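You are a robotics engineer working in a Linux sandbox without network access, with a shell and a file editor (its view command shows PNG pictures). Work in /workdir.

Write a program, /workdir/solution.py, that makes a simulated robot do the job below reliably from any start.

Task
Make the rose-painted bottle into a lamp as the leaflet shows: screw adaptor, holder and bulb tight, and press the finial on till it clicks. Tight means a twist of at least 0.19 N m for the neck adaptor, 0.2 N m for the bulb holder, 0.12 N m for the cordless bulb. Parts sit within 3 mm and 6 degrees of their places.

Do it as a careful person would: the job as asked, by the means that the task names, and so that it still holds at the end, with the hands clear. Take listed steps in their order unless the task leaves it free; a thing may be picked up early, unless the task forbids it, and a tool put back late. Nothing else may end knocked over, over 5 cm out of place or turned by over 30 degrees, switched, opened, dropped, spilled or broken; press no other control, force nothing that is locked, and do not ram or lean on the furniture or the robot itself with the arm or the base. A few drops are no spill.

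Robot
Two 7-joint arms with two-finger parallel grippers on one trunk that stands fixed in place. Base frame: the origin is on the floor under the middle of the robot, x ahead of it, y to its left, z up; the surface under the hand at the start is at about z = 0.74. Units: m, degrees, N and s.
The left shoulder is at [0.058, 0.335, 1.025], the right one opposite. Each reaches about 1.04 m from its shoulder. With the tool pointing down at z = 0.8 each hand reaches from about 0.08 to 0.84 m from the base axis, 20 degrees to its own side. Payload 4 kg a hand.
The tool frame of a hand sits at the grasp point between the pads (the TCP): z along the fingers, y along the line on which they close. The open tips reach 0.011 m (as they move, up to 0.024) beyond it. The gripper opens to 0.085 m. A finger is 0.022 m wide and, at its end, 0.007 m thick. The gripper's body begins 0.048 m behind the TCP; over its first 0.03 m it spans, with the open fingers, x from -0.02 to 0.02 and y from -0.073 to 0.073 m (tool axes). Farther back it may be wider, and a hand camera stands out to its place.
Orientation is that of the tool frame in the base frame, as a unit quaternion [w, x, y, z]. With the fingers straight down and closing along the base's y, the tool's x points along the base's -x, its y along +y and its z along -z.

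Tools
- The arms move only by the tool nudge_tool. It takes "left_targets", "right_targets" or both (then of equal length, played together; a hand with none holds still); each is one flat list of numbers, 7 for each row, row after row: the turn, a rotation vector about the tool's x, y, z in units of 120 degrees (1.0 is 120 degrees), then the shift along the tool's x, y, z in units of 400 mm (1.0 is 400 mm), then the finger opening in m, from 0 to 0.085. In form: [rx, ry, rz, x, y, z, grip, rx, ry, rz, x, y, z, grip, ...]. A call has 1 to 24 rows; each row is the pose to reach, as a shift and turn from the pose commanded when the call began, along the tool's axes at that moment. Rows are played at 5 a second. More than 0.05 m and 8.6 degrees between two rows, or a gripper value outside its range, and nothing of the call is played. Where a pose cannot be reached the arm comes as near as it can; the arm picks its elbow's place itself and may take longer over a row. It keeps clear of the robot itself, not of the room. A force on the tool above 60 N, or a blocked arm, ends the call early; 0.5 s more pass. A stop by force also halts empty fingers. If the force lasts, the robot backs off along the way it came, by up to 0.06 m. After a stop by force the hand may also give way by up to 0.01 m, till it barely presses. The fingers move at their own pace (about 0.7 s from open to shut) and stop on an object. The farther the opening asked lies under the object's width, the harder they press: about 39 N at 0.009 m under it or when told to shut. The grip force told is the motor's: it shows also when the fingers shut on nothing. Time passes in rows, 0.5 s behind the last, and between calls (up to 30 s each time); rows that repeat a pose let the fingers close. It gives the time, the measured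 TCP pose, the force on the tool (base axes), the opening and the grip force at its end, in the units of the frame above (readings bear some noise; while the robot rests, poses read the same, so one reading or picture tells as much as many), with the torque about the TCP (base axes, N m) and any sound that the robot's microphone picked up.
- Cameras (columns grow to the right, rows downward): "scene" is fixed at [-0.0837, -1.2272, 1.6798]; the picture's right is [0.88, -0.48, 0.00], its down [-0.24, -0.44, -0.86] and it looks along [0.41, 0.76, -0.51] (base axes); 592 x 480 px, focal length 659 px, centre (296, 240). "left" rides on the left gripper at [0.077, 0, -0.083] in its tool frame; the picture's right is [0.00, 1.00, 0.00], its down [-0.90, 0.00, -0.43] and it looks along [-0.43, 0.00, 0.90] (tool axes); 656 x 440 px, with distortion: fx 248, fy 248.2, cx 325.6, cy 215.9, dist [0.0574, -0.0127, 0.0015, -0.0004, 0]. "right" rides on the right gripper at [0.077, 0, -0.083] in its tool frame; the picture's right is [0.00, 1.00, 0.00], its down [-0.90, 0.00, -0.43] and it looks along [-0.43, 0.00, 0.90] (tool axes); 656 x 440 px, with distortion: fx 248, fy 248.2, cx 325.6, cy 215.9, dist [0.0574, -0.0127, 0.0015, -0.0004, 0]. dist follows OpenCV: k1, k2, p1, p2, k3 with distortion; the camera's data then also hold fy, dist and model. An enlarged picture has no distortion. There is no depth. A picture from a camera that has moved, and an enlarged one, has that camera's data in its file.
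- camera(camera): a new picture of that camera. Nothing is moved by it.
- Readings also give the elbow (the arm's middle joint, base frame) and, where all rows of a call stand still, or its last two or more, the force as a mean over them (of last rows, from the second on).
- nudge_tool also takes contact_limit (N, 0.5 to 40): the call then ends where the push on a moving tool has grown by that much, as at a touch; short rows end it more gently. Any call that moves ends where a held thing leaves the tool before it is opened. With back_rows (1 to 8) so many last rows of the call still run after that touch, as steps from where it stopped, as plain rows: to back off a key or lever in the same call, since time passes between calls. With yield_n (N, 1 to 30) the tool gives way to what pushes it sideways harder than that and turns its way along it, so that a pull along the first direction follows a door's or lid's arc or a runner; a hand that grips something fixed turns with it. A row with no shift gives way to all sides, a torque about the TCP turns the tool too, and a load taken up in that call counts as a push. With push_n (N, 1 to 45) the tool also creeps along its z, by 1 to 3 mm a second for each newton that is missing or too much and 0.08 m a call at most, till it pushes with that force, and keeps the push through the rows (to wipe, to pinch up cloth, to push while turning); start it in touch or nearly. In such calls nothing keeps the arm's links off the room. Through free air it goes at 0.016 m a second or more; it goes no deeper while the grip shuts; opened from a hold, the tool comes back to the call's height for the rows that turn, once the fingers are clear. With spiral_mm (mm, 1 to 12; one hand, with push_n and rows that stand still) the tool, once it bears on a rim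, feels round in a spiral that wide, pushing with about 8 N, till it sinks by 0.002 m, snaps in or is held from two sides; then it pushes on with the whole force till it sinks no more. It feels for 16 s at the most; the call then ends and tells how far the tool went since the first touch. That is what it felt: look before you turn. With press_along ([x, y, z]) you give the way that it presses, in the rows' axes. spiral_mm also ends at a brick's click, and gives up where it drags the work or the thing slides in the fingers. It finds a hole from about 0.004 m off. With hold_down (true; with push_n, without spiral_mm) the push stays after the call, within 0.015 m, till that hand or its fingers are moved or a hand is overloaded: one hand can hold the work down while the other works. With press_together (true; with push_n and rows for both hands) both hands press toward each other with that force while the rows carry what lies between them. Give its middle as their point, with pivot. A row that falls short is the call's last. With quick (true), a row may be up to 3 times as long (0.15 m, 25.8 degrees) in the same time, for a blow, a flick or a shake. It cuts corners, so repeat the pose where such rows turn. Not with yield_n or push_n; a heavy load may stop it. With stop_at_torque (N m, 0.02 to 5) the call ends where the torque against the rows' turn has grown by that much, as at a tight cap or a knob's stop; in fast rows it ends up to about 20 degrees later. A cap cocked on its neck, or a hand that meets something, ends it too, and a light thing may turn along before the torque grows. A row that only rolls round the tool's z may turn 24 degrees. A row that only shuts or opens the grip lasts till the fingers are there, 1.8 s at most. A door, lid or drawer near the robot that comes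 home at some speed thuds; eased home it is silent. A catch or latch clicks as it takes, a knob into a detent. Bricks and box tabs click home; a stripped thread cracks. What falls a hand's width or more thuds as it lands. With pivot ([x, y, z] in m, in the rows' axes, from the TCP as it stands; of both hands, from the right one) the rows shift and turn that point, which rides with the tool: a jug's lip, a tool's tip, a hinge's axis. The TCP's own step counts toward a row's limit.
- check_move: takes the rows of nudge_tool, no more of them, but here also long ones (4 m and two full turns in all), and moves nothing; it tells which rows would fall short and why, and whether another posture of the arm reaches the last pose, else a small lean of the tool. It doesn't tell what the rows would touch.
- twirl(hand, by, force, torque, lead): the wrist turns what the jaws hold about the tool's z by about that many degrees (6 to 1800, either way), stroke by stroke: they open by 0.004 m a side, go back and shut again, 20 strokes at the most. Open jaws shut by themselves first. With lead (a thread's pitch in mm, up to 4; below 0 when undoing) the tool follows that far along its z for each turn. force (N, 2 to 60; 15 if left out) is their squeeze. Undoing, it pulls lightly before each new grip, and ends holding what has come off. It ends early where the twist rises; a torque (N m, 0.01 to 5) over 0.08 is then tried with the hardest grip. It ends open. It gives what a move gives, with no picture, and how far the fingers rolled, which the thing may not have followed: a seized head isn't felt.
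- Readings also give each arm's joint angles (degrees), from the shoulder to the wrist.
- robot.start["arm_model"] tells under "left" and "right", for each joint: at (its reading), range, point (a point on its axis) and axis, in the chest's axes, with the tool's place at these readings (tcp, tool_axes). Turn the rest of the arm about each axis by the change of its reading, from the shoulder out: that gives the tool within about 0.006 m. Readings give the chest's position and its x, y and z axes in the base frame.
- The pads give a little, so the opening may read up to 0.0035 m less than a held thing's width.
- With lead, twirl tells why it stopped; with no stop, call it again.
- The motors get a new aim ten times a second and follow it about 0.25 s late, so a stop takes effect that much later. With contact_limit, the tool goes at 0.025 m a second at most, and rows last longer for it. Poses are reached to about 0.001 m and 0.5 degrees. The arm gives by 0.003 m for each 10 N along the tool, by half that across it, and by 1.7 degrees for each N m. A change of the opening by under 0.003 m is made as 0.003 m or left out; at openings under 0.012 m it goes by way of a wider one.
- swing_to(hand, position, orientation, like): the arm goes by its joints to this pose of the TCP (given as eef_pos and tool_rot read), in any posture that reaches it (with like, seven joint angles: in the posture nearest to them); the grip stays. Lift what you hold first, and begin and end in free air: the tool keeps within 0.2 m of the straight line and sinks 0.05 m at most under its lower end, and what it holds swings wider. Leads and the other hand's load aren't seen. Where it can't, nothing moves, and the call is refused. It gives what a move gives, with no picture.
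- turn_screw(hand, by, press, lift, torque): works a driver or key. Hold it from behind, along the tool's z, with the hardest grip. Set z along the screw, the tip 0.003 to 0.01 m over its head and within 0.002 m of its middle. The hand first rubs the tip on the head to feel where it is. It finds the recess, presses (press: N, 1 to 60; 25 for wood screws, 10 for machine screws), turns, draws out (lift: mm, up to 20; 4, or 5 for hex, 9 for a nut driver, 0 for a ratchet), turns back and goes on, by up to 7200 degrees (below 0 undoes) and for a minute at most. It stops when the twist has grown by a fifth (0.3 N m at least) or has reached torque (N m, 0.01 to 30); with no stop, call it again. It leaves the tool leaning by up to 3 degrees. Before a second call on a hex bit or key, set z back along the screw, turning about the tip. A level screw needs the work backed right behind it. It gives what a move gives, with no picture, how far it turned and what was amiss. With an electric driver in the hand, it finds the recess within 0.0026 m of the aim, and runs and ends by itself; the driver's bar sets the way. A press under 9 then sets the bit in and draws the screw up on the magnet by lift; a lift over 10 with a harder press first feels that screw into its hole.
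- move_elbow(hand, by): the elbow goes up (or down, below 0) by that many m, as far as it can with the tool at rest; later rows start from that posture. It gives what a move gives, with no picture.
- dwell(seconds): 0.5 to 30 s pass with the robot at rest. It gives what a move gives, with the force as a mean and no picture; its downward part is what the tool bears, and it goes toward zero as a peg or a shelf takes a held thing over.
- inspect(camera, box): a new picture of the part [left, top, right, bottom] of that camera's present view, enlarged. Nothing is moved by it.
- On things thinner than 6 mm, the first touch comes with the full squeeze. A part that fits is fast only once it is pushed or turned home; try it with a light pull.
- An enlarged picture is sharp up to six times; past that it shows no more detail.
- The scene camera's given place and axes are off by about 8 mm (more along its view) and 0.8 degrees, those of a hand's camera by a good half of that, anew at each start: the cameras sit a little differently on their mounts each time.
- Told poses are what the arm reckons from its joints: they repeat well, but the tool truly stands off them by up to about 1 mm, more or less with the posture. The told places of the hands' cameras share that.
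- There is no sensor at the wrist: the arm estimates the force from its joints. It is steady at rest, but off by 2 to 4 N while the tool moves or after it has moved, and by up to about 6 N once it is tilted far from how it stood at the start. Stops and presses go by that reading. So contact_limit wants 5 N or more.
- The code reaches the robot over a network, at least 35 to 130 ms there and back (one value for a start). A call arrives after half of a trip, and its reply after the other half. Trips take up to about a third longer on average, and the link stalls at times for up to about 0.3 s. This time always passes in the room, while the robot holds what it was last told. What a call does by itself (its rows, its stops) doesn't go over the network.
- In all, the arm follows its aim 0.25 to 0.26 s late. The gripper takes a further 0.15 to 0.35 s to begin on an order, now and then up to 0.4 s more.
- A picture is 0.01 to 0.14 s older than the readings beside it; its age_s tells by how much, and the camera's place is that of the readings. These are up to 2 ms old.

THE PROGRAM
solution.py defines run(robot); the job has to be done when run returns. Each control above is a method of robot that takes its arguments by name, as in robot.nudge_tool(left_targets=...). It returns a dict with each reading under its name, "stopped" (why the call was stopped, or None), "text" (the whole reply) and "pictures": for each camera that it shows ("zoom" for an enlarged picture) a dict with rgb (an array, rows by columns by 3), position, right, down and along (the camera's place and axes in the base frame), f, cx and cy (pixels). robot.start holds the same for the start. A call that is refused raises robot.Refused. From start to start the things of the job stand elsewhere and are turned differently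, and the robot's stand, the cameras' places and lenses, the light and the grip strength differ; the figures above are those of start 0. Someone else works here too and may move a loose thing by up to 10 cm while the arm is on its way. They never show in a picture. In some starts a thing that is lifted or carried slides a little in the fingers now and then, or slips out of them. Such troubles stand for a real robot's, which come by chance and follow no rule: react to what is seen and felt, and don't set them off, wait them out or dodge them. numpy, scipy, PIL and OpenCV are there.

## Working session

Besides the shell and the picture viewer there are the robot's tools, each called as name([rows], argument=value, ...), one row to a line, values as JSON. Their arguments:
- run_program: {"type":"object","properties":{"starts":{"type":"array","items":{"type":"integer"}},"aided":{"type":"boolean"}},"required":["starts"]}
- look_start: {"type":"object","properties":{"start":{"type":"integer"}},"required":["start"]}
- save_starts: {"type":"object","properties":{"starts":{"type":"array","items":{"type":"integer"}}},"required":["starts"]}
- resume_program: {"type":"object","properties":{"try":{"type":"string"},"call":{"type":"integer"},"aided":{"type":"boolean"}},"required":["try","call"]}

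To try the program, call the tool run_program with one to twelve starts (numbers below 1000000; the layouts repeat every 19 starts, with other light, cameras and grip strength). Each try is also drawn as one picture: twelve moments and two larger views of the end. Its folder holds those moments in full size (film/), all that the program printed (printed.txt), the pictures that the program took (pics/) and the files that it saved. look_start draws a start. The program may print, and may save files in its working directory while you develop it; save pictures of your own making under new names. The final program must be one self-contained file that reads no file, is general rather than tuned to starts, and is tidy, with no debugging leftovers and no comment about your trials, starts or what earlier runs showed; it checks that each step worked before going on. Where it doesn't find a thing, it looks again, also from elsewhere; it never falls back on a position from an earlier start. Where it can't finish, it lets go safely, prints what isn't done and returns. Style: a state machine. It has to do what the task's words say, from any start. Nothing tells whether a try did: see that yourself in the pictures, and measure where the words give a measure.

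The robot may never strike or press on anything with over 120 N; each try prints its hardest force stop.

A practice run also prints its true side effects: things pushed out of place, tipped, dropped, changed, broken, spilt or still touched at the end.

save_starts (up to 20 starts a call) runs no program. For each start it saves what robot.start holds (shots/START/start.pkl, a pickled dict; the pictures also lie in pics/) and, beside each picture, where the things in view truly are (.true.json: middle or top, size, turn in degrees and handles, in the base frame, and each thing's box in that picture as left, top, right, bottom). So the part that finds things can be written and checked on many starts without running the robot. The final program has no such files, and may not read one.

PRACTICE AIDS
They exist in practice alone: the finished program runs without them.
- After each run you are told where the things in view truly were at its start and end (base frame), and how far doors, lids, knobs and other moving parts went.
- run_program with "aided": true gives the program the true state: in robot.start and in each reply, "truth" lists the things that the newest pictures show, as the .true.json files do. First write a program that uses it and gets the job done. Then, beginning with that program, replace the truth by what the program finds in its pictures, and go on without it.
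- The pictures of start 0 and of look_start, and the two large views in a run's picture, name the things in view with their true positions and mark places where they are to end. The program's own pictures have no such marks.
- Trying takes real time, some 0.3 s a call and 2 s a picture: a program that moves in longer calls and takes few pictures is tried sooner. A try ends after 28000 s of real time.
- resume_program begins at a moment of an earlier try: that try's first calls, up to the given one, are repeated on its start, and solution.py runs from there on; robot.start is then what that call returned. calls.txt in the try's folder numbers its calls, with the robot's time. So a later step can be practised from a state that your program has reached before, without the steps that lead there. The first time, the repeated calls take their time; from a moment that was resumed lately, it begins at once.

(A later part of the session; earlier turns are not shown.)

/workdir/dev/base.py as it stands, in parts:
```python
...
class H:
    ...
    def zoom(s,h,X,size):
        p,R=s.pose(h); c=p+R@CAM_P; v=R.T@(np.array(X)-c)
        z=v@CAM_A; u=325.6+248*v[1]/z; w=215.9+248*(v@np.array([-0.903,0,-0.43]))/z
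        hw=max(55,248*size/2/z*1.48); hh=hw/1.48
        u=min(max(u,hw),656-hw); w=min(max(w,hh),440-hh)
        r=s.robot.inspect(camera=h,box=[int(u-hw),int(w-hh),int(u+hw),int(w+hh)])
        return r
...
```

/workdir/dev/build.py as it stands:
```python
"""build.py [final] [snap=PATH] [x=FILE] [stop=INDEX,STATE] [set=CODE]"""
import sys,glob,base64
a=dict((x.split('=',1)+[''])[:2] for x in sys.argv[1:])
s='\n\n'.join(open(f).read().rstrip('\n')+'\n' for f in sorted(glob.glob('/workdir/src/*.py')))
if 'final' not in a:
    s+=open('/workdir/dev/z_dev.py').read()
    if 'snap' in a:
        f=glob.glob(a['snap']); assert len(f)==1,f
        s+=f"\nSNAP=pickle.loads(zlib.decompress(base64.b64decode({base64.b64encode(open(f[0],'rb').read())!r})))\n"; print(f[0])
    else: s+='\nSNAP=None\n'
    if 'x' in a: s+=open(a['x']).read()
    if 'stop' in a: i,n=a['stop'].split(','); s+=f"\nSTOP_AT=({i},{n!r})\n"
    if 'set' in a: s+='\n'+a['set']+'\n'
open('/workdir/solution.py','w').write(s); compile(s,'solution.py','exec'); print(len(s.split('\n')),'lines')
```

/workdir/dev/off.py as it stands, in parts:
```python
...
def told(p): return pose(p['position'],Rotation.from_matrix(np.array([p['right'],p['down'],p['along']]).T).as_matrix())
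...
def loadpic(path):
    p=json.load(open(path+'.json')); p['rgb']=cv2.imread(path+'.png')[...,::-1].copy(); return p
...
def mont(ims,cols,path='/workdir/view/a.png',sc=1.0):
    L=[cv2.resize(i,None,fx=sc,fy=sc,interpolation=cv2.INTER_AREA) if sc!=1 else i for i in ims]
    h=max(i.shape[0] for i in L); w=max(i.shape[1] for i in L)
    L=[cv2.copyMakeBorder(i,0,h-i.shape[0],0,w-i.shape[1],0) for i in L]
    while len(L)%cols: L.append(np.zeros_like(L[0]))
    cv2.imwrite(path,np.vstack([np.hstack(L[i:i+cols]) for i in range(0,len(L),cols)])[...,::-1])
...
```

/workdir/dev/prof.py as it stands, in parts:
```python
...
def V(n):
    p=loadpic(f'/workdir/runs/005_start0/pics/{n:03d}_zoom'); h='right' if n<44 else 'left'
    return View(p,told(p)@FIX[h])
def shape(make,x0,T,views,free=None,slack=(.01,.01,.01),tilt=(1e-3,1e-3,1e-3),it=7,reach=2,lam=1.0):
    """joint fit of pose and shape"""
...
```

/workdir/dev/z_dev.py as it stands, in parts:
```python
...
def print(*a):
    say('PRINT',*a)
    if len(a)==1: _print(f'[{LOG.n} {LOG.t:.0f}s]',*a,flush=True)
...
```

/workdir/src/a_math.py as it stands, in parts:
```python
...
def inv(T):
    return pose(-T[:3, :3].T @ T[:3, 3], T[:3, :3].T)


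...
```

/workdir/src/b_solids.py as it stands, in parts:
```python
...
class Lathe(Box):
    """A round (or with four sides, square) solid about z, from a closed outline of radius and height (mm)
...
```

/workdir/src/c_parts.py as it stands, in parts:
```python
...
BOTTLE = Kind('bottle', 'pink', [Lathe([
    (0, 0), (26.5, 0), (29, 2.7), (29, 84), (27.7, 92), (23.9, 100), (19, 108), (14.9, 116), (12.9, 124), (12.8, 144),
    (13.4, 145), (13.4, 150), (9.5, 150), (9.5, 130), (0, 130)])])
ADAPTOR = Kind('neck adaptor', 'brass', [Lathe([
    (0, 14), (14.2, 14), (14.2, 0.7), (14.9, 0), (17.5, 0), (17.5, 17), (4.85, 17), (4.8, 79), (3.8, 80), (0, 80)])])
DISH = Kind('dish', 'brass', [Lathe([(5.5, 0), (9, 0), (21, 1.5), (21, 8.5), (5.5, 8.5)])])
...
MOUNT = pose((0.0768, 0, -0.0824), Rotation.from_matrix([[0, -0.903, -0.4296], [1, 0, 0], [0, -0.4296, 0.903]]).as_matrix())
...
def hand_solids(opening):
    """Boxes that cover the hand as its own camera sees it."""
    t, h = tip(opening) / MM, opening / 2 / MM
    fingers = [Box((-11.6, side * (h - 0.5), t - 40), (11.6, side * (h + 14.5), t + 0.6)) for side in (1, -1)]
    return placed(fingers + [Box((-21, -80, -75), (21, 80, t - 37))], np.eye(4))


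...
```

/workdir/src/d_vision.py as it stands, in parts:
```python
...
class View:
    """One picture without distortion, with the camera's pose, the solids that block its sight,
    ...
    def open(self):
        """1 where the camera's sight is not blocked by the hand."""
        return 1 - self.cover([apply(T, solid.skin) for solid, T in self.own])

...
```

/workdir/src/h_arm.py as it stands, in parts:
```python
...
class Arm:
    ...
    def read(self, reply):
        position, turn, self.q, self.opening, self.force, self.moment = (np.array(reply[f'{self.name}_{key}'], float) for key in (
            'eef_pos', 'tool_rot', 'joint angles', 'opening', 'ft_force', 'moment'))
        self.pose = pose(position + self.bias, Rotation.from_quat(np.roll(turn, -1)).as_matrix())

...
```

```bash
cd /workdir && cat dev/off.py dev/prof.py dev/v.py dev/plan1.py dev/f2.py; cat runs/019_start0/log.txt; ls runs/019_start0
```

```text
import glob,pickle,json,time,sys,os
for f in sorted(glob.glob('/workdir/src/*.py')): exec(compile(open(f).read(),f,'exec'))
np.set_printoptions(precision=4, suppress=True, linewidth=170)
def told(p): return pose(p['position'],Rotation.from_matrix(np.array([p['right'],p['down'],p['along']]).T).as_matrix())
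NOM=pose((0.0768,0,-0.0824),Rotation.from_matrix(np.array([[0,1,0],[-0.9030,0,-0.4296],[-0.4296,0,0.9030]]).T).as_matrix())
def fixT(x): return pose(np.array(x[3:6])*MM,Rotation.from_rotvec(np.array(x[:3])*1e-3).as_matrix())
def survey_log(s): return pickle.load(open(glob.glob(f'/workdir/runs/0[01][089]_start{s}/log.pkl')[-1],'rb'))
def loadpic(path):
    p=json.load(open(path+'.json')); p['rgb']=cv2.imread(path+'.png')[...,::-1].copy(); return p
def overlay(view,body,others=(),img=None,col=(255,0,0),gamma=1.0,count=500):
    im=(255*(view.rgb/255.)**gamma).astype(np.uint8) if img is None else img
    pts,n,rim=contour(body,view,others,count)
    for p,r in zip(view.project(pts),rim): cv2.circle(im,(int(round(p[0])),int(round(p[1]))),0,col if r else (0,255,255),-1)
    return im
def mont(ims,cols,path='/workdir/view/a.png',sc=1.0):
    L=[cv2.resize(i,None,fx=sc,fy=sc,interpolation=cv2.INTER_AREA) if sc!=1 else i for i in ims]
    h=max(i.shape[0] for i in L); w=max(i.shape[1] for i in L)
    L=[cv2.copyMakeBorder(i,0,h-i.shape[0],0,w-i.shape[1],0) for i in L]
    while len(L)%cols: L.append(np.zeros_like(L[0]))
    cv2.imwrite(path,np.vstack([np.hstack(L[i:i+cols]) for i in range(0,len(L),cols)])[...,::-1])
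def truth(s):
    seen={}
    for cam in ['scene','left','right']:
        for t in json.load(open(f'/workdir/shots/{s}/pics/000_{cam}.true.json'))['things']: seen[(t['name'],tuple(t['centre']))]=t
    out=list(seen.values())
    if s==6: out.append(dict(name='wooden bead',centre=[0.223,0.17,0.749],tilt=25,yaw=0))
    return out
def plane(view,origin,ex,ey,ur,vr,ppm,gridmm=10,gamma=0.8):
    u=np.arange(ur[0],ur[1],1/ppm); v=np.arange(vr[1],vr[0],-1/ppm)
    P=np.array(origin)+u[None,:,None]*MM*np.array(ex)+v[:,None,None]*MM*np.array(ey)
    px=view.project(P); im=sample(view.rgb,px)*view.within(px)[...,None]; im=(255*(im/255.)**gamma).astype(np.uint8)
    for a in np.arange(np.ceil(ur[0]/gridmm)*gridmm,ur[1],gridmm):
        x=int(round((a-ur[0])*ppm)); im[::4,x:x+1]=(0,0,255); cv2.putText(im,str(int(a)),(x+1,10),0,0.33,(255,0,0),1)
    for a in np.arange(np.ceil(vr[0]/gridmm)*gridmm,vr[1],gridmm):
        y=int(round((vr[1]-a)*ppm)); im[y:y+1,::4]=(0,0,255); cv2.putText(im,str(int(a)),(0,y-1),0,0.33,(255,0,0),1)
    return im
def survey_views(s):
    X=pickle.load(open('/workdir/dev/mounts.pkl','rb'))[1]
    return [View(l['pic'],told(l['pic'])@fixT(X[2*s+(l['hand']=='left')])) for l in survey_log(s) if l['tag']=='survey']
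def survey_views(s):
    L=survey_log(s); out=[]
    for hand in('right','left'):
        l=[l for l in L if l['tag']=='fing' and l['hand']==hand][0]
        M,grey,sc=calibrate(l['pic'],l['read'][hand+'_opening'])
        V=[]
        for l in L:
            if l['tag']=='survey' and l['hand']==hand:
                tool=told(l['pic'])@inv(MOUNT); V.append(View(l['pic'],tool@M,moved(hand_solids(WIDE),tool)))
        w=wood_hue(V,grey)
        for v in V: v.wood=w; v.cal=(M,grey,sc)
        out+=V
    return out
def world(s):
    d=pickle.load(open(f'/tmp/world{s}.pkl','rb')); K={k.name:k for k in (FOOT,BOTTLE,ROOF,BASE,ADAPTOR,DISH,HOLDER,BULB,WHITE_BEAD,BLACK_BEAD,FINIAL,PANEL)}
    W=World([K[n] for n,_ in d['poses']]); W.board=d['board']; W.field=d['field']
    for p,(n,T) in zip(W.parts,d['poses']): p.pose=T
    return W
exec(open('/workdir/dev/off.py').read())
FIX={'right':fixT([-5.3,9.3,-0.7,-1.6,4.3,-6.0]),'left':fixT([0.9,-5.1,2.1,-3.5,1.0,-0.8])}
def V(n):
    p=loadpic(f'/workdir/runs/005_start0/pics/{n:03d}_zoom'); h='right' if n<44 else 'left'
    return View(p,told(p)@FIX[h])
def shape(make,x0,T,views,free=None,slack=(.01,.01,.01),tilt=(1e-3,1e-3,1e-3),it=7,reach=2,lam=1.0):
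    """joint fit of pose and shape"""
    x=np.array(x0,float); free=list(range(len(x))) if free is None else free
    f=fit(placed(make(x),np.eye(4)),T,views,slack,tilt,reach=4*MM,passes=12); T=f.pose; C0=[v.camera.copy() for v in views]; D=np.zeros((len(views),3))
    for k in range(it):
        rows=[]
        body=make(x)
        for iv,v in enumerate(views):
            v.camera=shifted(C0[iv],-D[iv])
            eye=apply(inv(T),v.camera[:3,3])
            pts,nrm,rim=contour(placed(body,T),v,[],600)
            px=v.project(pts); loc=apply(inv(v.camera),pts); sc=v.f/loc[:,2]
            w=np.maximum(1.2,(reach*0.5**k)*MM*sc)
            off,st=find_edges(v,px,nrm,w)
            lever=np.c_[nrm,-(nrm*loc[:,:2]).sum(1)/loc[:,2]]@v.camera[:3,:3].T*sc[:,None]
            # nearest corner displacement
            J=[]
            L=apply(inv(T),pts)
            def allc(b):
                out=[]
                for s in b:
                    if hasattr(s,'corners'):
                        c=s.corners; t=np.linspace(0,1,25)[:-1,None,None,None]
                        out.append((c+(np.roll(c,-1,0)-c)*t).reshape(-1,3)); out.append((c+(np.roll(c,-1,1)-c)*(t if s.square else t[::8])).reshape(-1,3))
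                    else:
                        for kk,si,sj in itertools.product(range(3),(0,1),(0,1)):
                            a=s.low.copy(); a[(kk+1)%3]=(s.low,s.high)[si][(kk+1)%3]; a[(kk+2)%3]=(s.low,s.high)[sj][(kk+2)%3]; b_=a.copy(); b_[kk]=s.high[kk]
                            out.append(a+(b_-a)*np.linspace(0,1,40)[:,None])
                return np.concatenate(out)
            from scipy.spatial import cKDTree
            C=allc(body); idx=cKDTree(C).query(L)[1]
            for j in free:
                y=x.copy(); y[j]+=0.01
                d=(allc(make(y))-C)[idx]/0.01
                J.append(((d@T[:3,:3].T)*lever).sum(1))
            rows.append(np.c_[lever,np.cross(pts-T[:3,3],lever),np.array(J).T,np.kron(np.eye(len(views))[iv],lever),off,st,w,sc])
        rows=np.concatenate(rows); J=rows[:,:-4]; off,st,w,sc=rows[:,-4:].T
        prior=np.diag(1/np.r_[np.broadcast_to(slack,3),np.radians(np.broadcast_to(tilt,3)),np.ones(len(free))*lam,np.full(D.size,0.0005)]**2); dr=np.r_[np.zeros(6),(x-x0)[free],D.ravel()]
        step=np.zeros(J.shape[1])
        for s in (1,0.7,0.5):
            W=st/(1+((off-J@step)/(s*w))**2)**2/4
            H=J.T@(J*W[:,None])+prior; step=np.linalg.solve(H,J.T@(W*off)-prior@dr)
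        T=shifted(turned(T,rot(step[3:6],np.degrees(norm(step[3:6]))),T[:3,3]),step[:3]); x[free]+=step[6:6+len(free)]; D+=step[6+len(free):].reshape(-1,3)
    print('x',x.round(2).tolist(),'sd',np.sqrt(np.diag(np.linalg.inv(H)))[6:6+len(free)].round(2).tolist())
    print('T',T[:3,3],T[:3,2],'score',round(f.score,2),'D',(D*1e3).round(1).tolist())
    return x,T,[overlay(v,placed(make(x),T),gamma=0.7) for v in views]
import sys,glob,cv2,numpy as np
# v.py run pattern... : stack overlays into view/a.png
run=glob.glob(f'/workdir/runs/{sys.argv[1]}*')[0]; sc=float(sys.argv[2]); tiles=[]
for p in sys.argv[3:]:
    for f in sorted(glob.glob(f'{run}/{p}')):
        im=cv2.imread(f)
        for x in range(0,im.shape[1],656):
            t=im[:,x:x+656].copy(); cv2.putText(t,f.split('/')[-1][:28],(4,22),0,0.75,(0,255,255),2); tiles.append(cv2.resize(t,(int(656*sc),int(444*sc)),interpolation=cv2.INTER_AREA))
cols=min(len(tiles),int(1500/(656*sc)))
while len(tiles)%cols: tiles.append(np.zeros_like(tiles[0]))
cv2.imwrite('/workdir/view/a.png',np.vstack([np.hstack(tiles[i:i+cols]) for i in range(0,len(tiles),cols)]))
exec(open('/workdir/dev/off.py').read())
class Fake:
    Refused=KeyError
    def __init__(s,n): s.start=pickle.load(open(f'/workdir/shots/{n}/start.pkl','rb'))
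for s in map(int,sys.argv[1:]):
    job=Job(Fake(s)); W0=world(s); W=job.world; W.board=W0.board; W.field=W0.field.astype(float)
    pool=list(W0.parts)
    for p in W.parts:
        o=next(x for x in pool if x.kind is p.kind); pool.remove(o); p.pose=o.pose
    f=W.parts[-1]; f.pose=pose((*f.pose[:2,3],BOARD_TOP)); line=[]; t0=time.time()
    for i,step in enumerate(STEPS):
        job.index=i; p=job.part
        if p.pose is not None:
            if angle(p.pose[:3,2],UP)<14: p.pose=turned(p.pose,align(p.pose[:3,2],UP),p.middle)
            elif not p.kind.sides: p.pose=levelled(p.pose)
            w=best_way(job.arms,p,job.seats(),step.rise+HOVER)
            if w.arm is None: line.append(f'{p.kind.name[-4:]} NONE')
            else: line.append(f"{p.kind.name[-4:]} {w.arm.name[0]}{w.cost:.1f} {angle((p.pose@w.tool)[:3,2],-UP):.0f}/{angle(w.tool[:3,2],-UP)*np.sign(w.tool[2,0]+1e-6):.0f}")
        p.pose=job.seats()[0]; p.mounted=True
        if step.twist:
            g=THREAD_GRIPS[p.kind]; line[-1]+=' T'+','.join(f'{place_costs(a,g,p.pose@g.choices[0][:,0],0.02,without=[p])[1].min():.1f}' for a in job.arms)
    print(s,f.pose[:2,3].round(2),round(time.time()-t0),'|'.join(line))
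exec(open('/workdir/dev/off.py').read())
KINDS=[(FOOT,'lamp foot',[0]),(BOTTLE,'lamp bottle',[0,90]),(ROOF,'shade roof',[0]),(BASE,'shade base',[0]),(ADAPTOR,'neck adaptor',[101]),(DISH,'brass dish',[0]),
 (HOLDER,'bulb holder',[0]),(BULB,'cordless bulb',[72]),(WHITE_BEAD,'wooden bead',[0]),(BLACK_BEAD,'wooden bead',[0]),(BLACK_BEAD,'wooden bead',[0]),(FINIAL,'finial',[90])]
for s in map(int,sys.argv[1:]):
    S=survey_views(s); T=truth(s); c=np.mean([t['centre'] for t in T if 'panel' in t['name']],0)+[0,.31,-.047]
    t0=time.time()
    W=World([k[0] for k in KINDS]+[PANEL]*4); b=find_board(S,(0.15,-0.65),(0.9,0.3)); W.board=b.pose if b.score>0.6 else pose(c)
    for p,R in zip(W.parts[-4:],RACK): p.pose=W.board@R
    line=[f'board {((W.board[:3,3]-c)*1e3).round(1)} {bearing(W.board[:3,0]):.1f}']
    for part,(kind,name,tilts) in zip(W.parts,KINDS):
        F=search(kind,S,W,(c[0]-0.26,c[1]-0.55,0),(c[0]+0.33,c[1]+0.55,0),tilts)
        out=[]
        for f in F[:2]:
            m=apply(f.pose,kind.middle); d=[(norm(m-t['centre']),t) for t in T]; d,t=min(d,key=lambda x:x[0])
            tl=angle(f.pose[:3,2],UP)
            out.append(f"{f.score:.2f}"+(f"[{d*1e3:.0f},{tl-t['tilt']:.0f}]" if t['name']==name and d<0.02 else f"({t['name'].split()[-1] if d<0.03 else '-'})"))
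        if F and F[0].score>0.4: part.pose=levelled(F[0].pose) if not kind.sides else F[0].pose
        line.append(kind.name.split()[-1][:3]+' '+' '.join(out))
    t1=time.time(); W.map_clutter(S)
    pickle.dump(dict(board=W.board,poses=[(p.kind.name,p.pose) for p in W.parts],field=W.field.astype(np.float32)),open(f'/tmp/world{s}.pkl','wb'))
    print(s,round(t1-t0),round(time.time()-t1),' | '.join(line))
[0 0s] == survey 0 bottle real 0 wait 0
[3 6s]  calibrate 0.94 [-6.22  9.98 -0.53] [-1.69  4.21 -5.99]
[13 20s]  calibrate 0.92 [-1.01 -5.3   1.41] [-3.55  0.78 -0.77]
[20 28s] parts [('bottle', [0.717, 0.084, 0.827]), ('neck adaptor', [0.456, -0.079, 0.754]), ('dish', [0.452, -0.186, 0.755]), ('black bead', [0.453, 0.054, 0.755]), ('white bead', [0.67, -0.252, 0.755]), ('black bead', [0.428, 0.356, 0.752]), ('shade base', [0.573, 0.236, 0.757]), ('bulb holder', [0.728, -0.157, 0.768]), ('bulb', [0.544, -0.157, 0.763]), ('roof', [0.615, 0.351, 0.769]), ('finial', [0.425, 0.302, 0.754]), ('foot', [0.586, 0.046, 0.764])]
[20 28s] == pick 0 bottle real 32 wait 21
[20 28s]  way bottle left cost 0.43 lean 15.06 tilt 15.0 q [  6.  53. -24.  49.  10.  69.  40.] cpu 0.46
[23 44s]  fit bottle 1 score 0.63 98 moved [-0.43  0.11 -1.37] tilt 0.01 yaw -4.4 spread 0.51 
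[25 46s]  fit bottle 1 score 0.68 99 moved [-0.01  0.14 -1.06] tilt 0.01 yaw -4.7 spread 0.47 
[25 46s]  fit bottle 2 score 0.64 199 moved [-0.17  0.13 -1.37] tilt 0.01 yaw -6.09 spread 0.32 true-fit [-0.83 -0.47 -1.62] tilt 0 yaw 62.0
[25 46s]  way bottle left cost 0.2 lean 15.0 tilt 15.0 q [  6.  54. -24.  47.   9.  71.  45.] cpu 0.33
[31 54s]  hold bottle score 0.69 55 moved [-0.23 -0.5  -0.14] turned [-0.05  0.25  0.06] o 26.3 middle [-17.44   0.44  71.18]
[31 54s] == place 0 bottle real 53 wait 41
[33 57s]  fit foot 1 score 0.93 141 moved [ 0.   -0.13  1.1 ] tilt 0.0 yaw 0.27 spread 0.3 
[35 58s]  fit foot 1 score 0.94 123 moved [ 0.05 -0.04  0.84] tilt 0.0 yaw 1.37 spread 0.28 
[35 58s]  fit foot 2 score 0.93 264 moved [ 0.05 -0.08  0.94] tilt 0.0 yaw 1.68 spread 0.22 true-fit [-1.23 -0.45 -1.54] tilt 0 yaw -90.0
[37 60s]  hold bottle score 0.75 56 moved [ 0.12 -0.13 -0.14] turned [-0.01  0.03  0.13] o 26.3 middle [-17.32   0.31  71.04]
[42 65s] PRINT entry 11.94 16.0 [-2.5  0.5 -1.6]
[44 68s] nudge_tool left STOP stopped in row 8 (left hand): the force on the tool changed by as much as was asked; the commanded pose now lies on the row's line, as far along as th [] [0.5855, 0.0478, 0.9101] F [-3.1, 0.1, 0.9] M [-0.05, -0.41, 0.11] o 0.03
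[44 68s] PRINT rest -0.86 0.0 [-3.1  0.1  0.9]
[46 71s] == check 0 bottle real 75 wait 62
[47 71s] PRINT check 0.69 (np.float64(0.0007212388505392944), np.float64(0.35897576829232325))
[47 71s] == pick 1 neck adaptor real 75 wait 63
[47 71s]  way neck adaptor right cost 1.63 lean 32.59 tilt 60.0 q [  7.  57. -24.  75.  -2.  74. -27.] cpu 1.0
[52 87s]  fit neck adaptor 1 score 0.81 116 moved [-1.2   0.81  1.29] tilt 93.35 yaw -123.82 spread 1.03 
[54 88s]  fit neck adaptor 1 score 0.8 107 moved [0.25 0.41 2.17] tilt 93.75 yaw -128.72 spread 0.98 
[54 88s]  fit neck adaptor 2 score 0.77 223 moved [-0.91  0.72  1.51] tilt 93.97 yaw -131.82 spread 0.4 true-fit [ 0.12 -0.89  0.38] tilt 93 yaw -92.0
[54 88s]  way neck adaptor right cost 1.53 lean 33.97 tilt 60.0 q [ 12.  61. -23.  67.   2.  83. -35.] cpu 0.26
[60 96s]  hold neck adaptor score 0.7 75 moved [ 0.47  0.06 -0.27] turned [ 0.19 -0.03  0.48] o 34.9 middle [28.32  0.24 -3.61]
[60 96s] == place 1 neck adaptor real 94 wait 80
[60 96s]  route right 3 cpu 0.23
[63 104s]  fit bottle 1 score 0.62 76 moved [-2.49  2.53 -0.18] tilt 0.19 yaw -28.13 spread 0.95 
[63 104s]  route right 3 cpu 0.03
[66 108s]  fit bottle 1 score 0.32 70 moved [-1.2   0.88 -1.55] tilt 0.08 yaw -28.55 spread 1.34 
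[66 108s] PRINT neck adaptor: the bottle is not where it was
[66 108s] == recover 1 neck adaptor real 108 wait 93
[66 108s] PRINT END index 1 real 108 wait 93 pics 22
calls.txt
film
film.png
h0031.pkl
h0037.pkl
h0060.pkl
log.txt
o0025_bottle.jpg
o0031_hold_bottle.jpg
o0035_foot.jpg
o0037_hold_bottle.jpg
o0054_neck_adaptor.jpg
o0060_hold_neck_adaptor.jpg
o0066_bottle.jpg
pics
printed.txt
s0020_0_pick.snap
s0031_0_place.snap
s0046_0_check.snap
s0047_1_pick.snap
s0060_1_place.snap
s0066_1_recover.snap
solution.py
v0025.pkl
v0035.pkl
v0054.pkl
```

```bash
cd /workdir && python dev/v.py 019 0.75 'o0025*' 'o0066*' 'o0060*' 'o0054*' && cat runs/019_start0/calls.txt | tail -12 | cut -c1-200; cat shots/0/pics/000_scene.true.json | python -c "
import json,sys
for t in json.load(sys.stdin)['things']: print(t)"
```

```text
55 89.8 s nudge_tool
56 91.9 s nudge_tool
57 92.7 s nudge_tool
58 94.5 s nudge_tool
59 96.1 s nudge_tool
60 96.1 s inspect
61 102.6 s swing_to
62 104.5 s swing_to
63 104.5 s inspect
64 106.0 s swing_to
65 107.8 s swing_to
66 107.8 s inspect
{'name': 'lamp foot', 'centre': [0.585, 0.045, 0.763], 'size': [0.11, 0.11, 0.028], 'yaw': -90.0, 'tilt': 0, 'foot_top_z': [0.749, 0.777], 'box': [270, 255, 312, 286]}
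{'name': 'lamp bottle', 'centre': [0.716, 0.084, 0.824], 'size': [0.058, 0.058, 0.15], 'yaw': 62.0, 'tilt': 0, 'foot_top_z': [0.749, 0.899], 'box': [316, 204, 339, 260]}
{'name': 'brass dish', 'centre': [0.45, -0.186, 0.753], 'size': [0.042, 0.042, 0.009], 'yaw': 21.0, 'tilt': 0, 'foot_top_z': [0.749, 0.758], 'box': [277, 330, 295, 344]}
{'name': 'wooden bead', 'centre': [0.451, 0.053, 0.755], 'size': [0.029, 0.029, 0.013], 'yaw': 43.0, 'tilt': 0, 'foot_top_z': [0.749, 0.762], 'box': [237, 280, 249, 288]}
{'name': 'wooden bead', 'centre': [0.67, -0.251, 0.755], 'size': [0.029, 0.029, 0.013], 'yaw': -93.0, 'tilt': 0, 'foot_top_z': [0.749, 0.762]}
{'name': 'wooden bead', 'centre': [0.428, 0.355, 0.751], 'size': [0.029, 0.029, 0.013], 'yaw': -107.0, 'tilt': 41, 'foot_top_z': [0.734, 0.769], 'box': [188, 231, 197, 240]}
{'name': 'shade base', 'centre': [0.573, 0.235, 0.758], 'size': [0.082, 0.082, 0.018], 'yaw': -90.0, 'tilt': 0, 'foot_top_z': [0.749, 0.767], 'box': [237, 228, 276, 253]}
{'name': 'shade panel', 'centre': [0.531, -0.265, 0.796], 'size': [0.064, 0.003, 0.088], 'yaw': -90.0, 'tilt': 0, 'foot_top_z': [0.752, 0.84], 'box': [327, 307, 344, 346]}
{'name': 'shade panel', 'centre': [0.567, -0.265, 0.796], 'size': [0.064, 0.003, 0.088], 'yaw': -90.0, 'tilt': 0, 'foot_top_z': [0.752, 0.84], 'box': [341, 303, 359, 341]}
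{'name': 'shade panel', 'centre': [0.603, -0.265, 0.796], 'size': [0.064, 0.003, 0.088], 'yaw': -90.0, 'tilt': 0, 'foot_top_z': [0.752, 0.84], 'box': [355, 298, 373, 336]}
{'name': 'shade panel', 'centre': [0.639, -0.265, 0.796], 'size': [0.064, 0.003, 0.088], 'yaw': -90.0, 'tilt': 0, 'foot_top_z': [0.752, 0.84], 'box': [368, 294, 386, 331]}
{'name': 'shade roof', 'centre': [0.615, 0.35, 0.769], 'size': [0.088, 0.088, 0.041], 'yaw': -90.0, 'tilt': 0, 'foot_top_z': [0.749, 0.79], 'box': [233, 210, 272, 230]}
{'name': 'neck adaptor', 'centre': [0.455, -0.079, 0.756], 'size': [0.035, 0.035, 0.08], 'yaw': -92.0, 'tilt': 93, 'foot_top_z': [0.729, 0.783], 'box': [249, 306, 283, 321]}
{'name': 'bulb holder', 'centre': [0.727, -0.157, 0.766], 'size': [0.03, 0.03, 0.034], 'yaw': 51.0, 'tilt': 0, 'foot_top_z': [0.749, 0.783], 'box': [374, 284, 387, 302]}
{'name': 'cordless bulb', 'centre': [0.543, -0.157, 0.762], 'size': [0.035, 0.035, 0.05], 'yaw': -142.0, 'tilt': 72, 'foot_top_z': [0.735, 0.789], 'box': [308, 305, 323, 326]}
{'name': 'finial', 'centre': [0.425, 0.3, 0.754], 'size': [0.02, 0.02, 0.025], 'yaw': 179.0, 'tilt': 52, 'foot_top_z': [0.738, 0.77], 'box': [193, 239, 203, 249]}
```

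View /workdir/view/a.png

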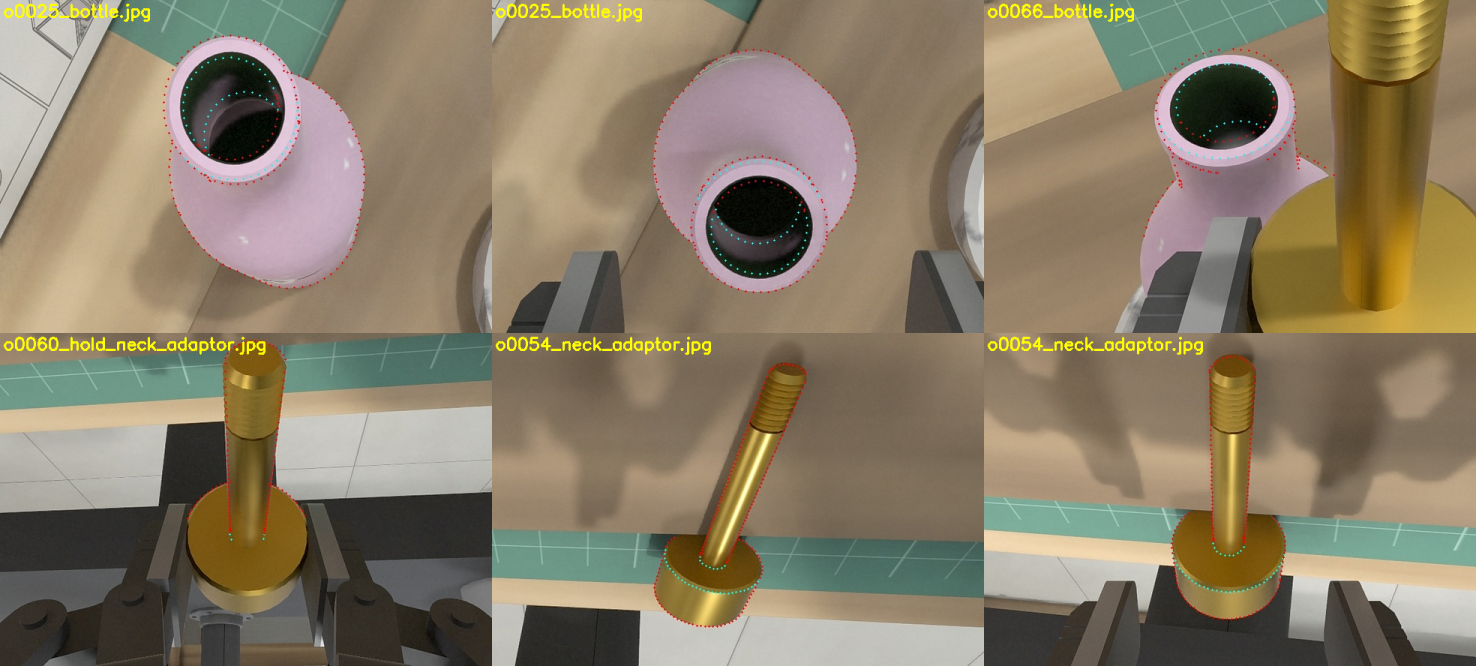

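```bash
cd /workdir && cat > dev/ref.py <<'EOF'
exec(open('/workdir/dev/prof.py').read())
def pk(run,name):
    d=pickle.load(open(glob.glob(f'/workdir/runs/{run}*/{name}.pkl')[0],'rb')); V=[]
    for rgb,f,c,cam,wood in d['views']:
        v=View(dict(rgb=rgb,f=f,cx=c[0]+.5,cy=c[1]+.5),cam,hand_solids(d['opening']) if 'opening' in d else (),wood); V.append(v)
    return d,V
EOF
cat > dev/r1.py <<'EOF'
exec(open('/workdir/dev/ref.py').read())
d,Vs=pk('019','v0025')
mk=lambda x:[Lathe([(0,0),(26.5,0),(29,2.7),(29,84),(27.7,92),(23.9,100),(19,108),(14.9,116),(x[0],124),(x[0],150-x[1]),(x[0]-x[1],150),(x[2],150),(x[2],100),(0,100)])]
x,T,ims=shape(mk,[13,1,10],d['pose'],Vs,tilt=(.01,.01,.01))
d,Va=pk('019','v0054')
mk=lambda x:[Lathe([(0,14),(14.2,14),(14.2,.7),(14.9,0),(17.5,0),(17.5,x[0]-x[1]),(17.5-x[1],x[0]),(x[2],x[0]),(x[2],x[3]),(x[4],x[3]+.01),(x[4],80-x[5]),(x[4]-x[6],80),(0,80)])]
x,T,ims2=shape(mk,[17,.6,4.5,60,4.9,1.5,1.2],d['pose'],Va,tilt=(3,3,3))
d,Vf=pk('019','v0035')
mk=lambda x:[Lathe([(0,0),(55,0),(55,28-x[0]),(55-x[0],28),(x[1]+x[2],28),(x[1],28-x[2]),(x[1],12),(0,12)],64)]
x,T,ims3=shape(mk,[4,29.8,2],d['pose'],Vf,tilt=(.01,.01,.01))
mont(ims+ims2+ims3,3,sc=0.76)
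EOF
python dev/r1.py
```

```text
x [13.7, 0.89, 10.43] sd [0.07, 0.23, 0.03]
T [0.7168 0.0844 0.7507] [-0.0006 -0.0007  1.    ] score 0.63 D [[-0.2, -0.1, -0.1], [0.2, 0.1, 0.1]]
x [17.58, 1.32, 4.89, 59.41, 4.86, 1.76, 0.92] sd [0.26, 0.34, 0.04, 0.24, 0.04, 0.3, 0.08]
T [ 0.4158 -0.0742  0.7587] [ 0.9928 -0.0984 -0.068 ] score 0.62 D [[-0.2, 0.2, -0.1], [0.2, -0.2, 0.1]]
x [4.22, 29.66, 2.03] sd [0.43, 0.06, 0.87]
T [0.5862 0.0455 0.7508] [-0.0001 -0.      1.    ] score 0.87 D [[-0.0, -0.0, 0.1], [0.0, 0.0, -0.1]]
```

View /workdir/view/a.png

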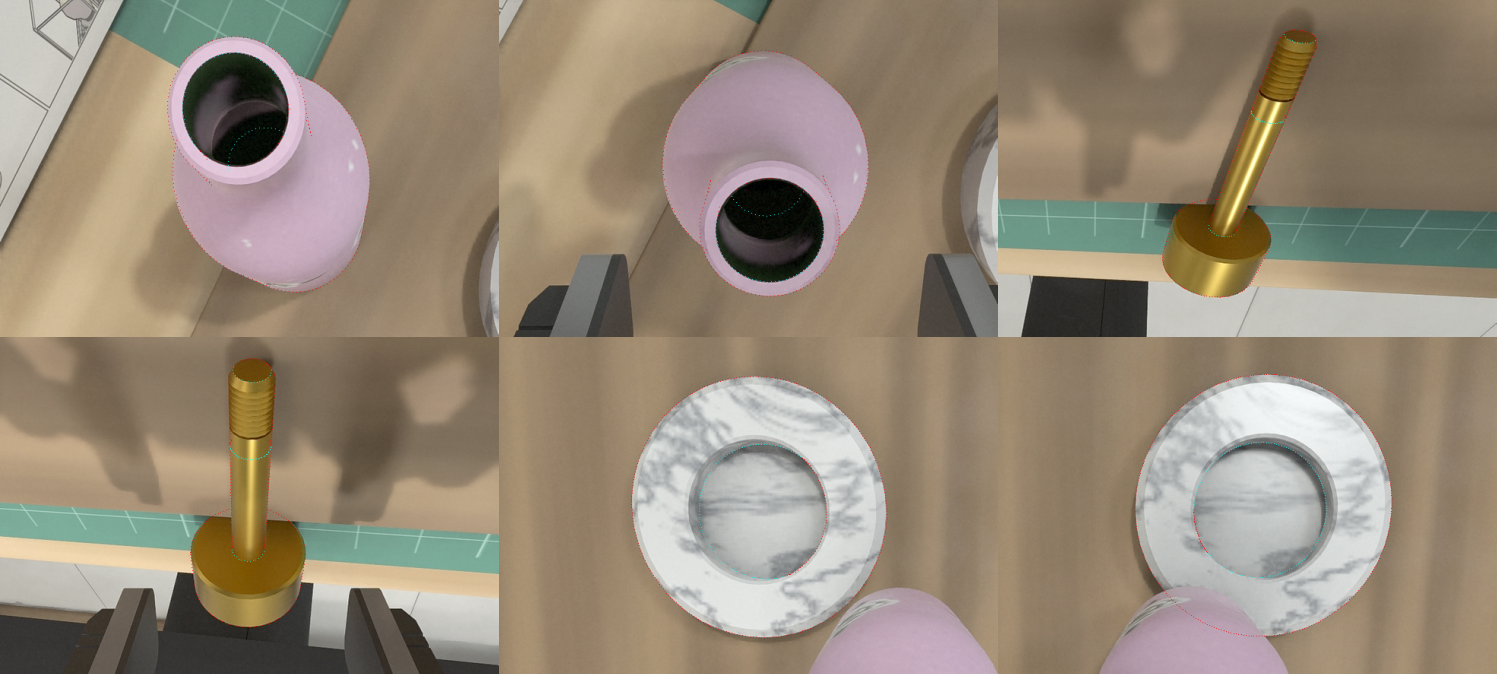

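```bash
cd /workdir && cat > dev/r2.py <<'EOF'
exec(open('/workdir/dev/ref.py').read())
d,Va=pk('019','v0054'); h,Vh=pk('019','h0060')
mk=lambda x:[Lathe([(0,14),(14.2,14),(14.2,.7),(14.9,0),(17.5,0),(17.5,x[0]-x[1]),(17.5-x[1],x[0]),(x[2],x[0]),(x[2],x[3]),(x[4],x[3]+.4),(x[4],80-x[5]),(x[4]-x[6],80),(0,80)])]
x,T,ims2=shape(mk,[17,.6,4.5,64,4.9,1.5,1.0],d['pose'],Va,tilt=(3,3,3),reach=1)
x,T,ims=shape(mk,[17,.6,4.5,64,4.9,1.5,1.0],h['pose'],Vh,slack=(.001,.001,.001),tilt=(3,3,3),reach=1)
import json
ims3=[cv2.imread(f)[...,::-1] for f in sorted(glob.glob('runs/019_start0/pics/*zoom.png'))[-2:]]
mont(ims+ims2[1:]+ims3,2,sc=1.1)
EOF
python dev/r2.py
```

```text
x [17.6, 1.36, 4.88, 64.0, 4.87, 1.77, 0.93] sd [0.25, 0.31, 0.04, 0.99, 0.05, 0.31, 0.07]
T [ 0.4158 -0.0742  0.7587] [ 0.9929 -0.0983 -0.0675] score 0.64 D [[-0.2, 0.2, -0.1], [0.2, -0.2, 0.1]]
x [17.16, 0.5, 5.11, 64.15, 4.97, 1.71, 0.97] sd [0.81, 0.78, 0.09, 0.69, 0.1, 0.25, 0.06]
T [-0.0061 -0.0001  0.0165] [ 0.8615  0.0063 -0.5077] score 0.66 D [[0.0, 0.0, -0.0]]
```

View /workdir/view/a.png

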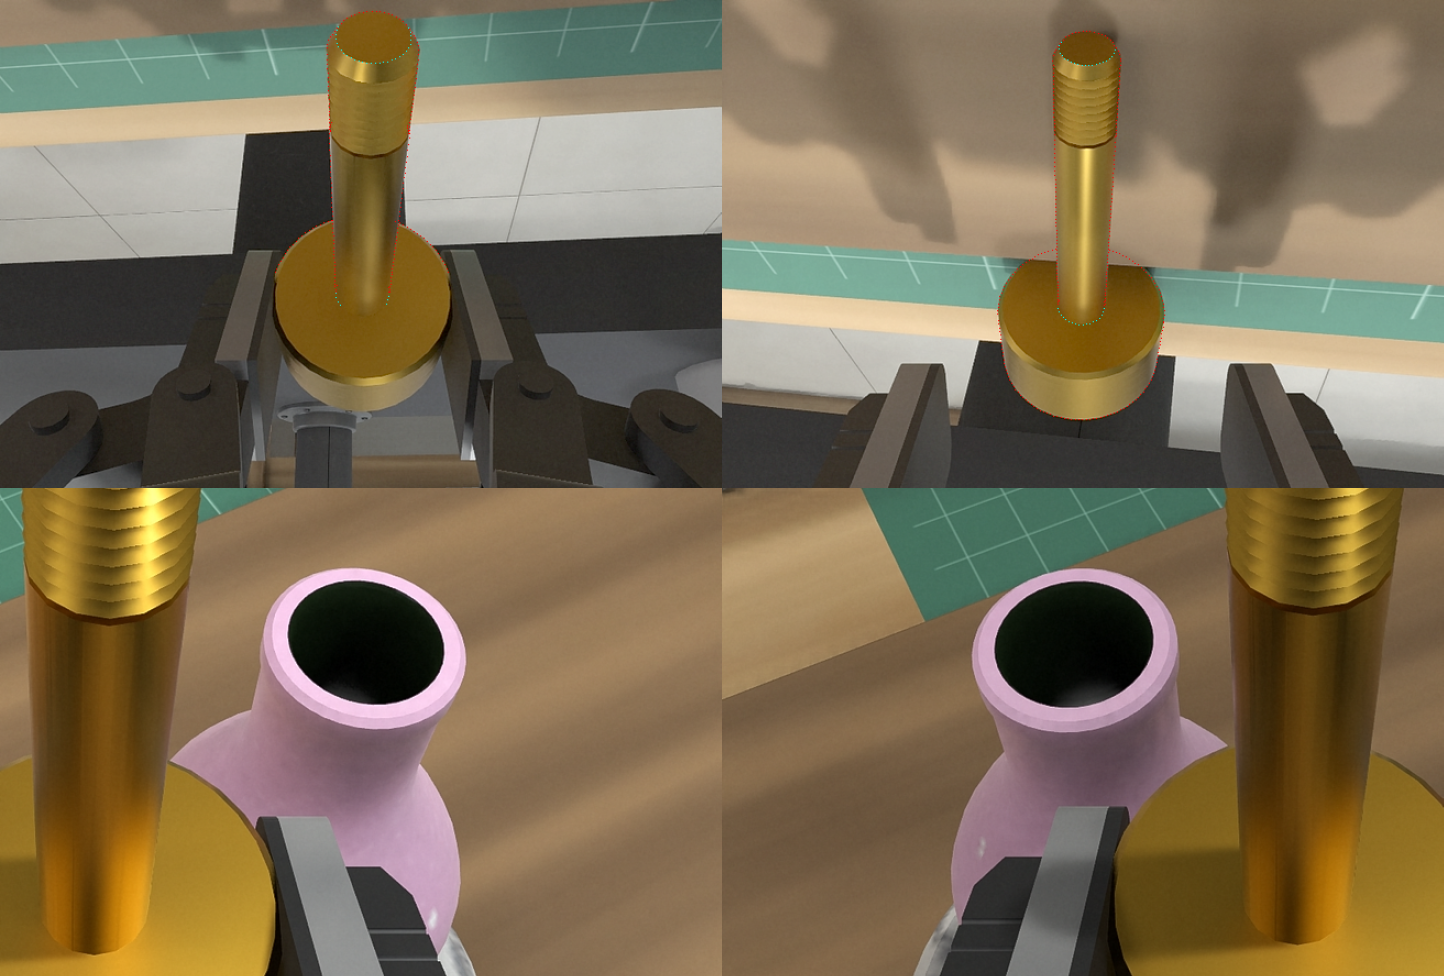

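```bash
cd /workdir && cat >> dev/ref.py <<'EOF'
import zlib
def snap(run,pat): return pickle.loads(zlib.decompress(open(sorted(glob.glob(f'/workdir/runs/{run}*/{pat}'))[0],'rb').read()))
def raw(run,k,hand,S=None):
    S=S or snap(run,'s*.snap'); a=S['arms'][hand=='left']
    p=loadpic(sorted(glob.glob(f'/workdir/runs/{run}*/pics/*zoom.png'))[k][:-4]); return View(p,told(p)@inv(MOUNT)@a['mount'],(),a['wood'])
EOF
cat > dev/r3.py <<'EOF'
exec(open('/workdir/dev/ref.py').read())
S=snap('019','s0060*'); Vs=[raw('019',k,'right',S) for k in (-2,-1)]
mk=lambda x:[Lathe([(0,0),(26.5,0),(29,2.7),(29,84),(27.7,92),(23.9,100),(19,108),(x[5],116),(x[4],124),(x[3],143),(x[0],145),(x[0],150-x[1]),(x[0]-x[1],150),(x[2],150),(x[2],100),(0,100)])]
x,T,ims=shape(mk,[13.5,1,10.43,13,13,14.9],S['parts'][0]['pose'],Vs,free=[0,1,3,4,5],tilt=(.01,.01,.01))
print(S['parts'][0]['pose'][:3,3])
mont(ims,2,sc=1.1)
EOF
python dev/r3.py
```

```text
x [13.73, 1.0, 10.43, 13.31, 12.85, 16.02] sd [0.06, 0.1, 0.12, 0.13, 0.29]
T [0.5847 0.0469 0.76  ] [ 0.0001 -0.      1.    ] score 0.61 D [[0.2, -0.1, 0.2], [-0.2, 0.1, -0.2]]
[0.5862 0.0454 0.7617]
```

View /workdir/view/a.png

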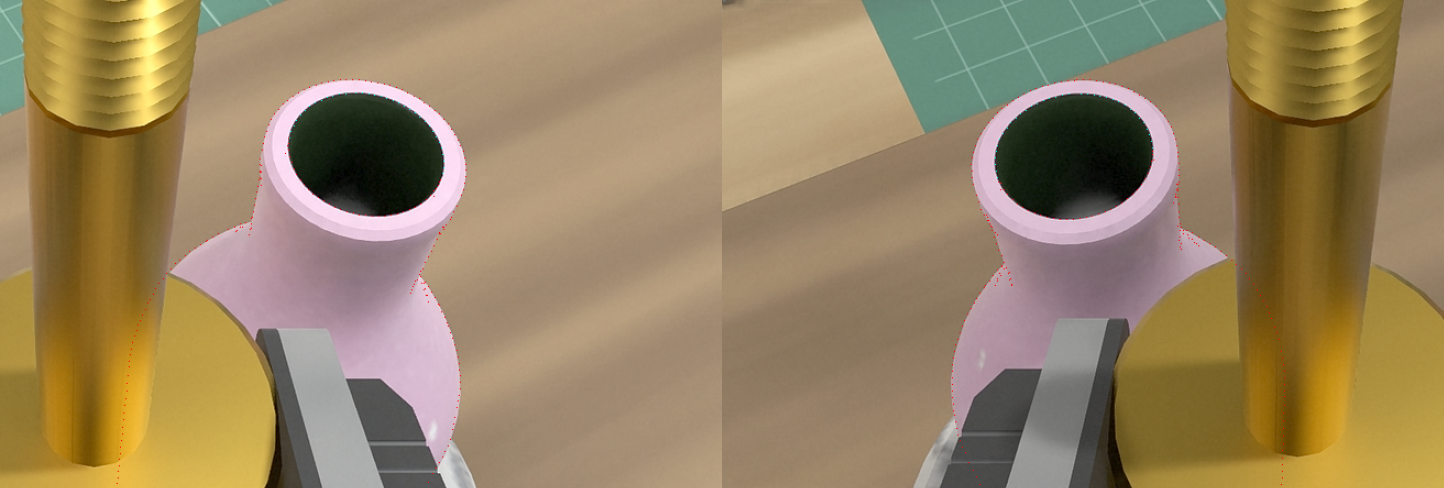

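```bash
cd /workdir && python - <<'EOF'
import re
p='src/c_parts.py'; s=open(p).read()
s=s.replace("""(27.7, 92), (23.9, 100), (19, 108), (14.9, 116), (12.9, 124), (12.8, 144),
    (13.4, 145), (13.4, 150), (9.5, 150), (9.5, 130), (0, 130)])])""","""(27.7, 92), (23.9, 100), (19.2, 108), (15.4, 116), (13, 124), (13.2, 143),
    (13.7, 145), (13.7, 149), (12.7, 150), (10.4, 150), (10.4, 6), (0, 6)])])""")
s=s.replace("(17.5, 0), (17.5, 17), (4.85, 17), (4.8, 79), (3.8, 80), (0, 80)])])","(17.5, 0), (17.5, 16.3), (16.6, 17.2), (4.9, 17.2), (4.9, 78.2), (4, 80), (0, 80)])])")
open(p,'w').write(s)
EOF
python dev/build.py snap='runs/019_start0/s0060_*' set=KEEP=True
```

```text
runs/019_start0/s0060_1_place.snap
1701 lines
```

resume_program(try="019_start0", call=60, aided=true)

```text
start 0: the program ran to its end; ended at 288 s after 86 calls; force stops 0; side effects: none; picture: runs/020_start0/film.png
truly, at the start (base frame, m): lamp foot middle [0.585, 0.045, 0.763], turned -90.0 degrees; lamp bottle middle [0.716, 0.084, 0.824], turned 62.0 degrees; brass dish middle [0.45, -0.186, 0.753], turned 21.0 degrees; wooden bead middle [0.451, 0.053, 0.755], turned 43.0 degrees; wooden bead middle [0.67, -0.251, 0.755], turned -93.0 degrees; wooden bead middle [0.428, 0.355, 0.751], turned -107.0 degrees; shade base middle [0.573, 0.235, 0.758], turned -90.0 degrees; shade panel middle [0.531, -0.265, 0.796], turned -90.0 degrees; shade panel middle [0.567, -0.265, 0.796], turned -90.0 degrees; shade panel middle [0.603, -0.265, 0.796], turned -90.0 degrees; shade panel middle [0.639, -0.265, 0.796], turned -90.0 degrees; shade roof middle [0.615, 0.35, 0.769], turned -90.0 degrees; neck adaptor middle [0.455, -0.079, 0.756], turned -92.0 degrees; bulb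 holder middle [0.727, -0.157, 0.766], turned 51.0 degrees; cordless bulb middle [0.543, -0.157, 0.762], turned -142.0 degrees; finial middle [0.425, 0.3, 0.754], turned 179.0 degrees
truly, at the end (base frame, m): lamp foot middle [0.585, 0.045, 0.763], turned -90.0 degrees; lamp bottle middle [0.586, 0.046, 0.836], turned 41.0 degrees; brass dish middle [0.586, 0.045, 0.92], turned 52.0 degrees; wooden bead middle [0.451, 0.053, 0.755], turned 43.0 degrees; wooden bead middle [0.67, -0.251, 0.755], turned -93.0 degrees; wooden bead middle [0.427, 0.355, 0.751], turned -108.0 degrees; shade base middle [0.573, 0.235, 0.758], turned -90.0 degrees; shade panel middle [0.531, -0.265, 0.796], turned -90.0 degrees; shade panel middle [0.567, -0.265, 0.796], turned -90.0 degrees; shade panel middle [0.603, -0.265, 0.796], turned -90.0 degrees; shade panel middle [0.639, -0.265, 0.796], turned -90.0 degrees; shade roof middle [0.615, 0.35, 0.769], turned -90.0 degrees; neck adaptor middle [0.586, 0.046, 0.938], turned -160.0 degrees; bulb holder middle [0.727, -0.157, 0.766], turned 51.0 degrees; cordless bulb middle [0.543, -0.157, 0.762], turned -142.0 degrees; finial middle [0.422, 0.304, 0.75], turned 127.0 degrees
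[146 288s] black bead: no way to take it
[146 288s] END index 3 real 292 wait 288 pics 17
```

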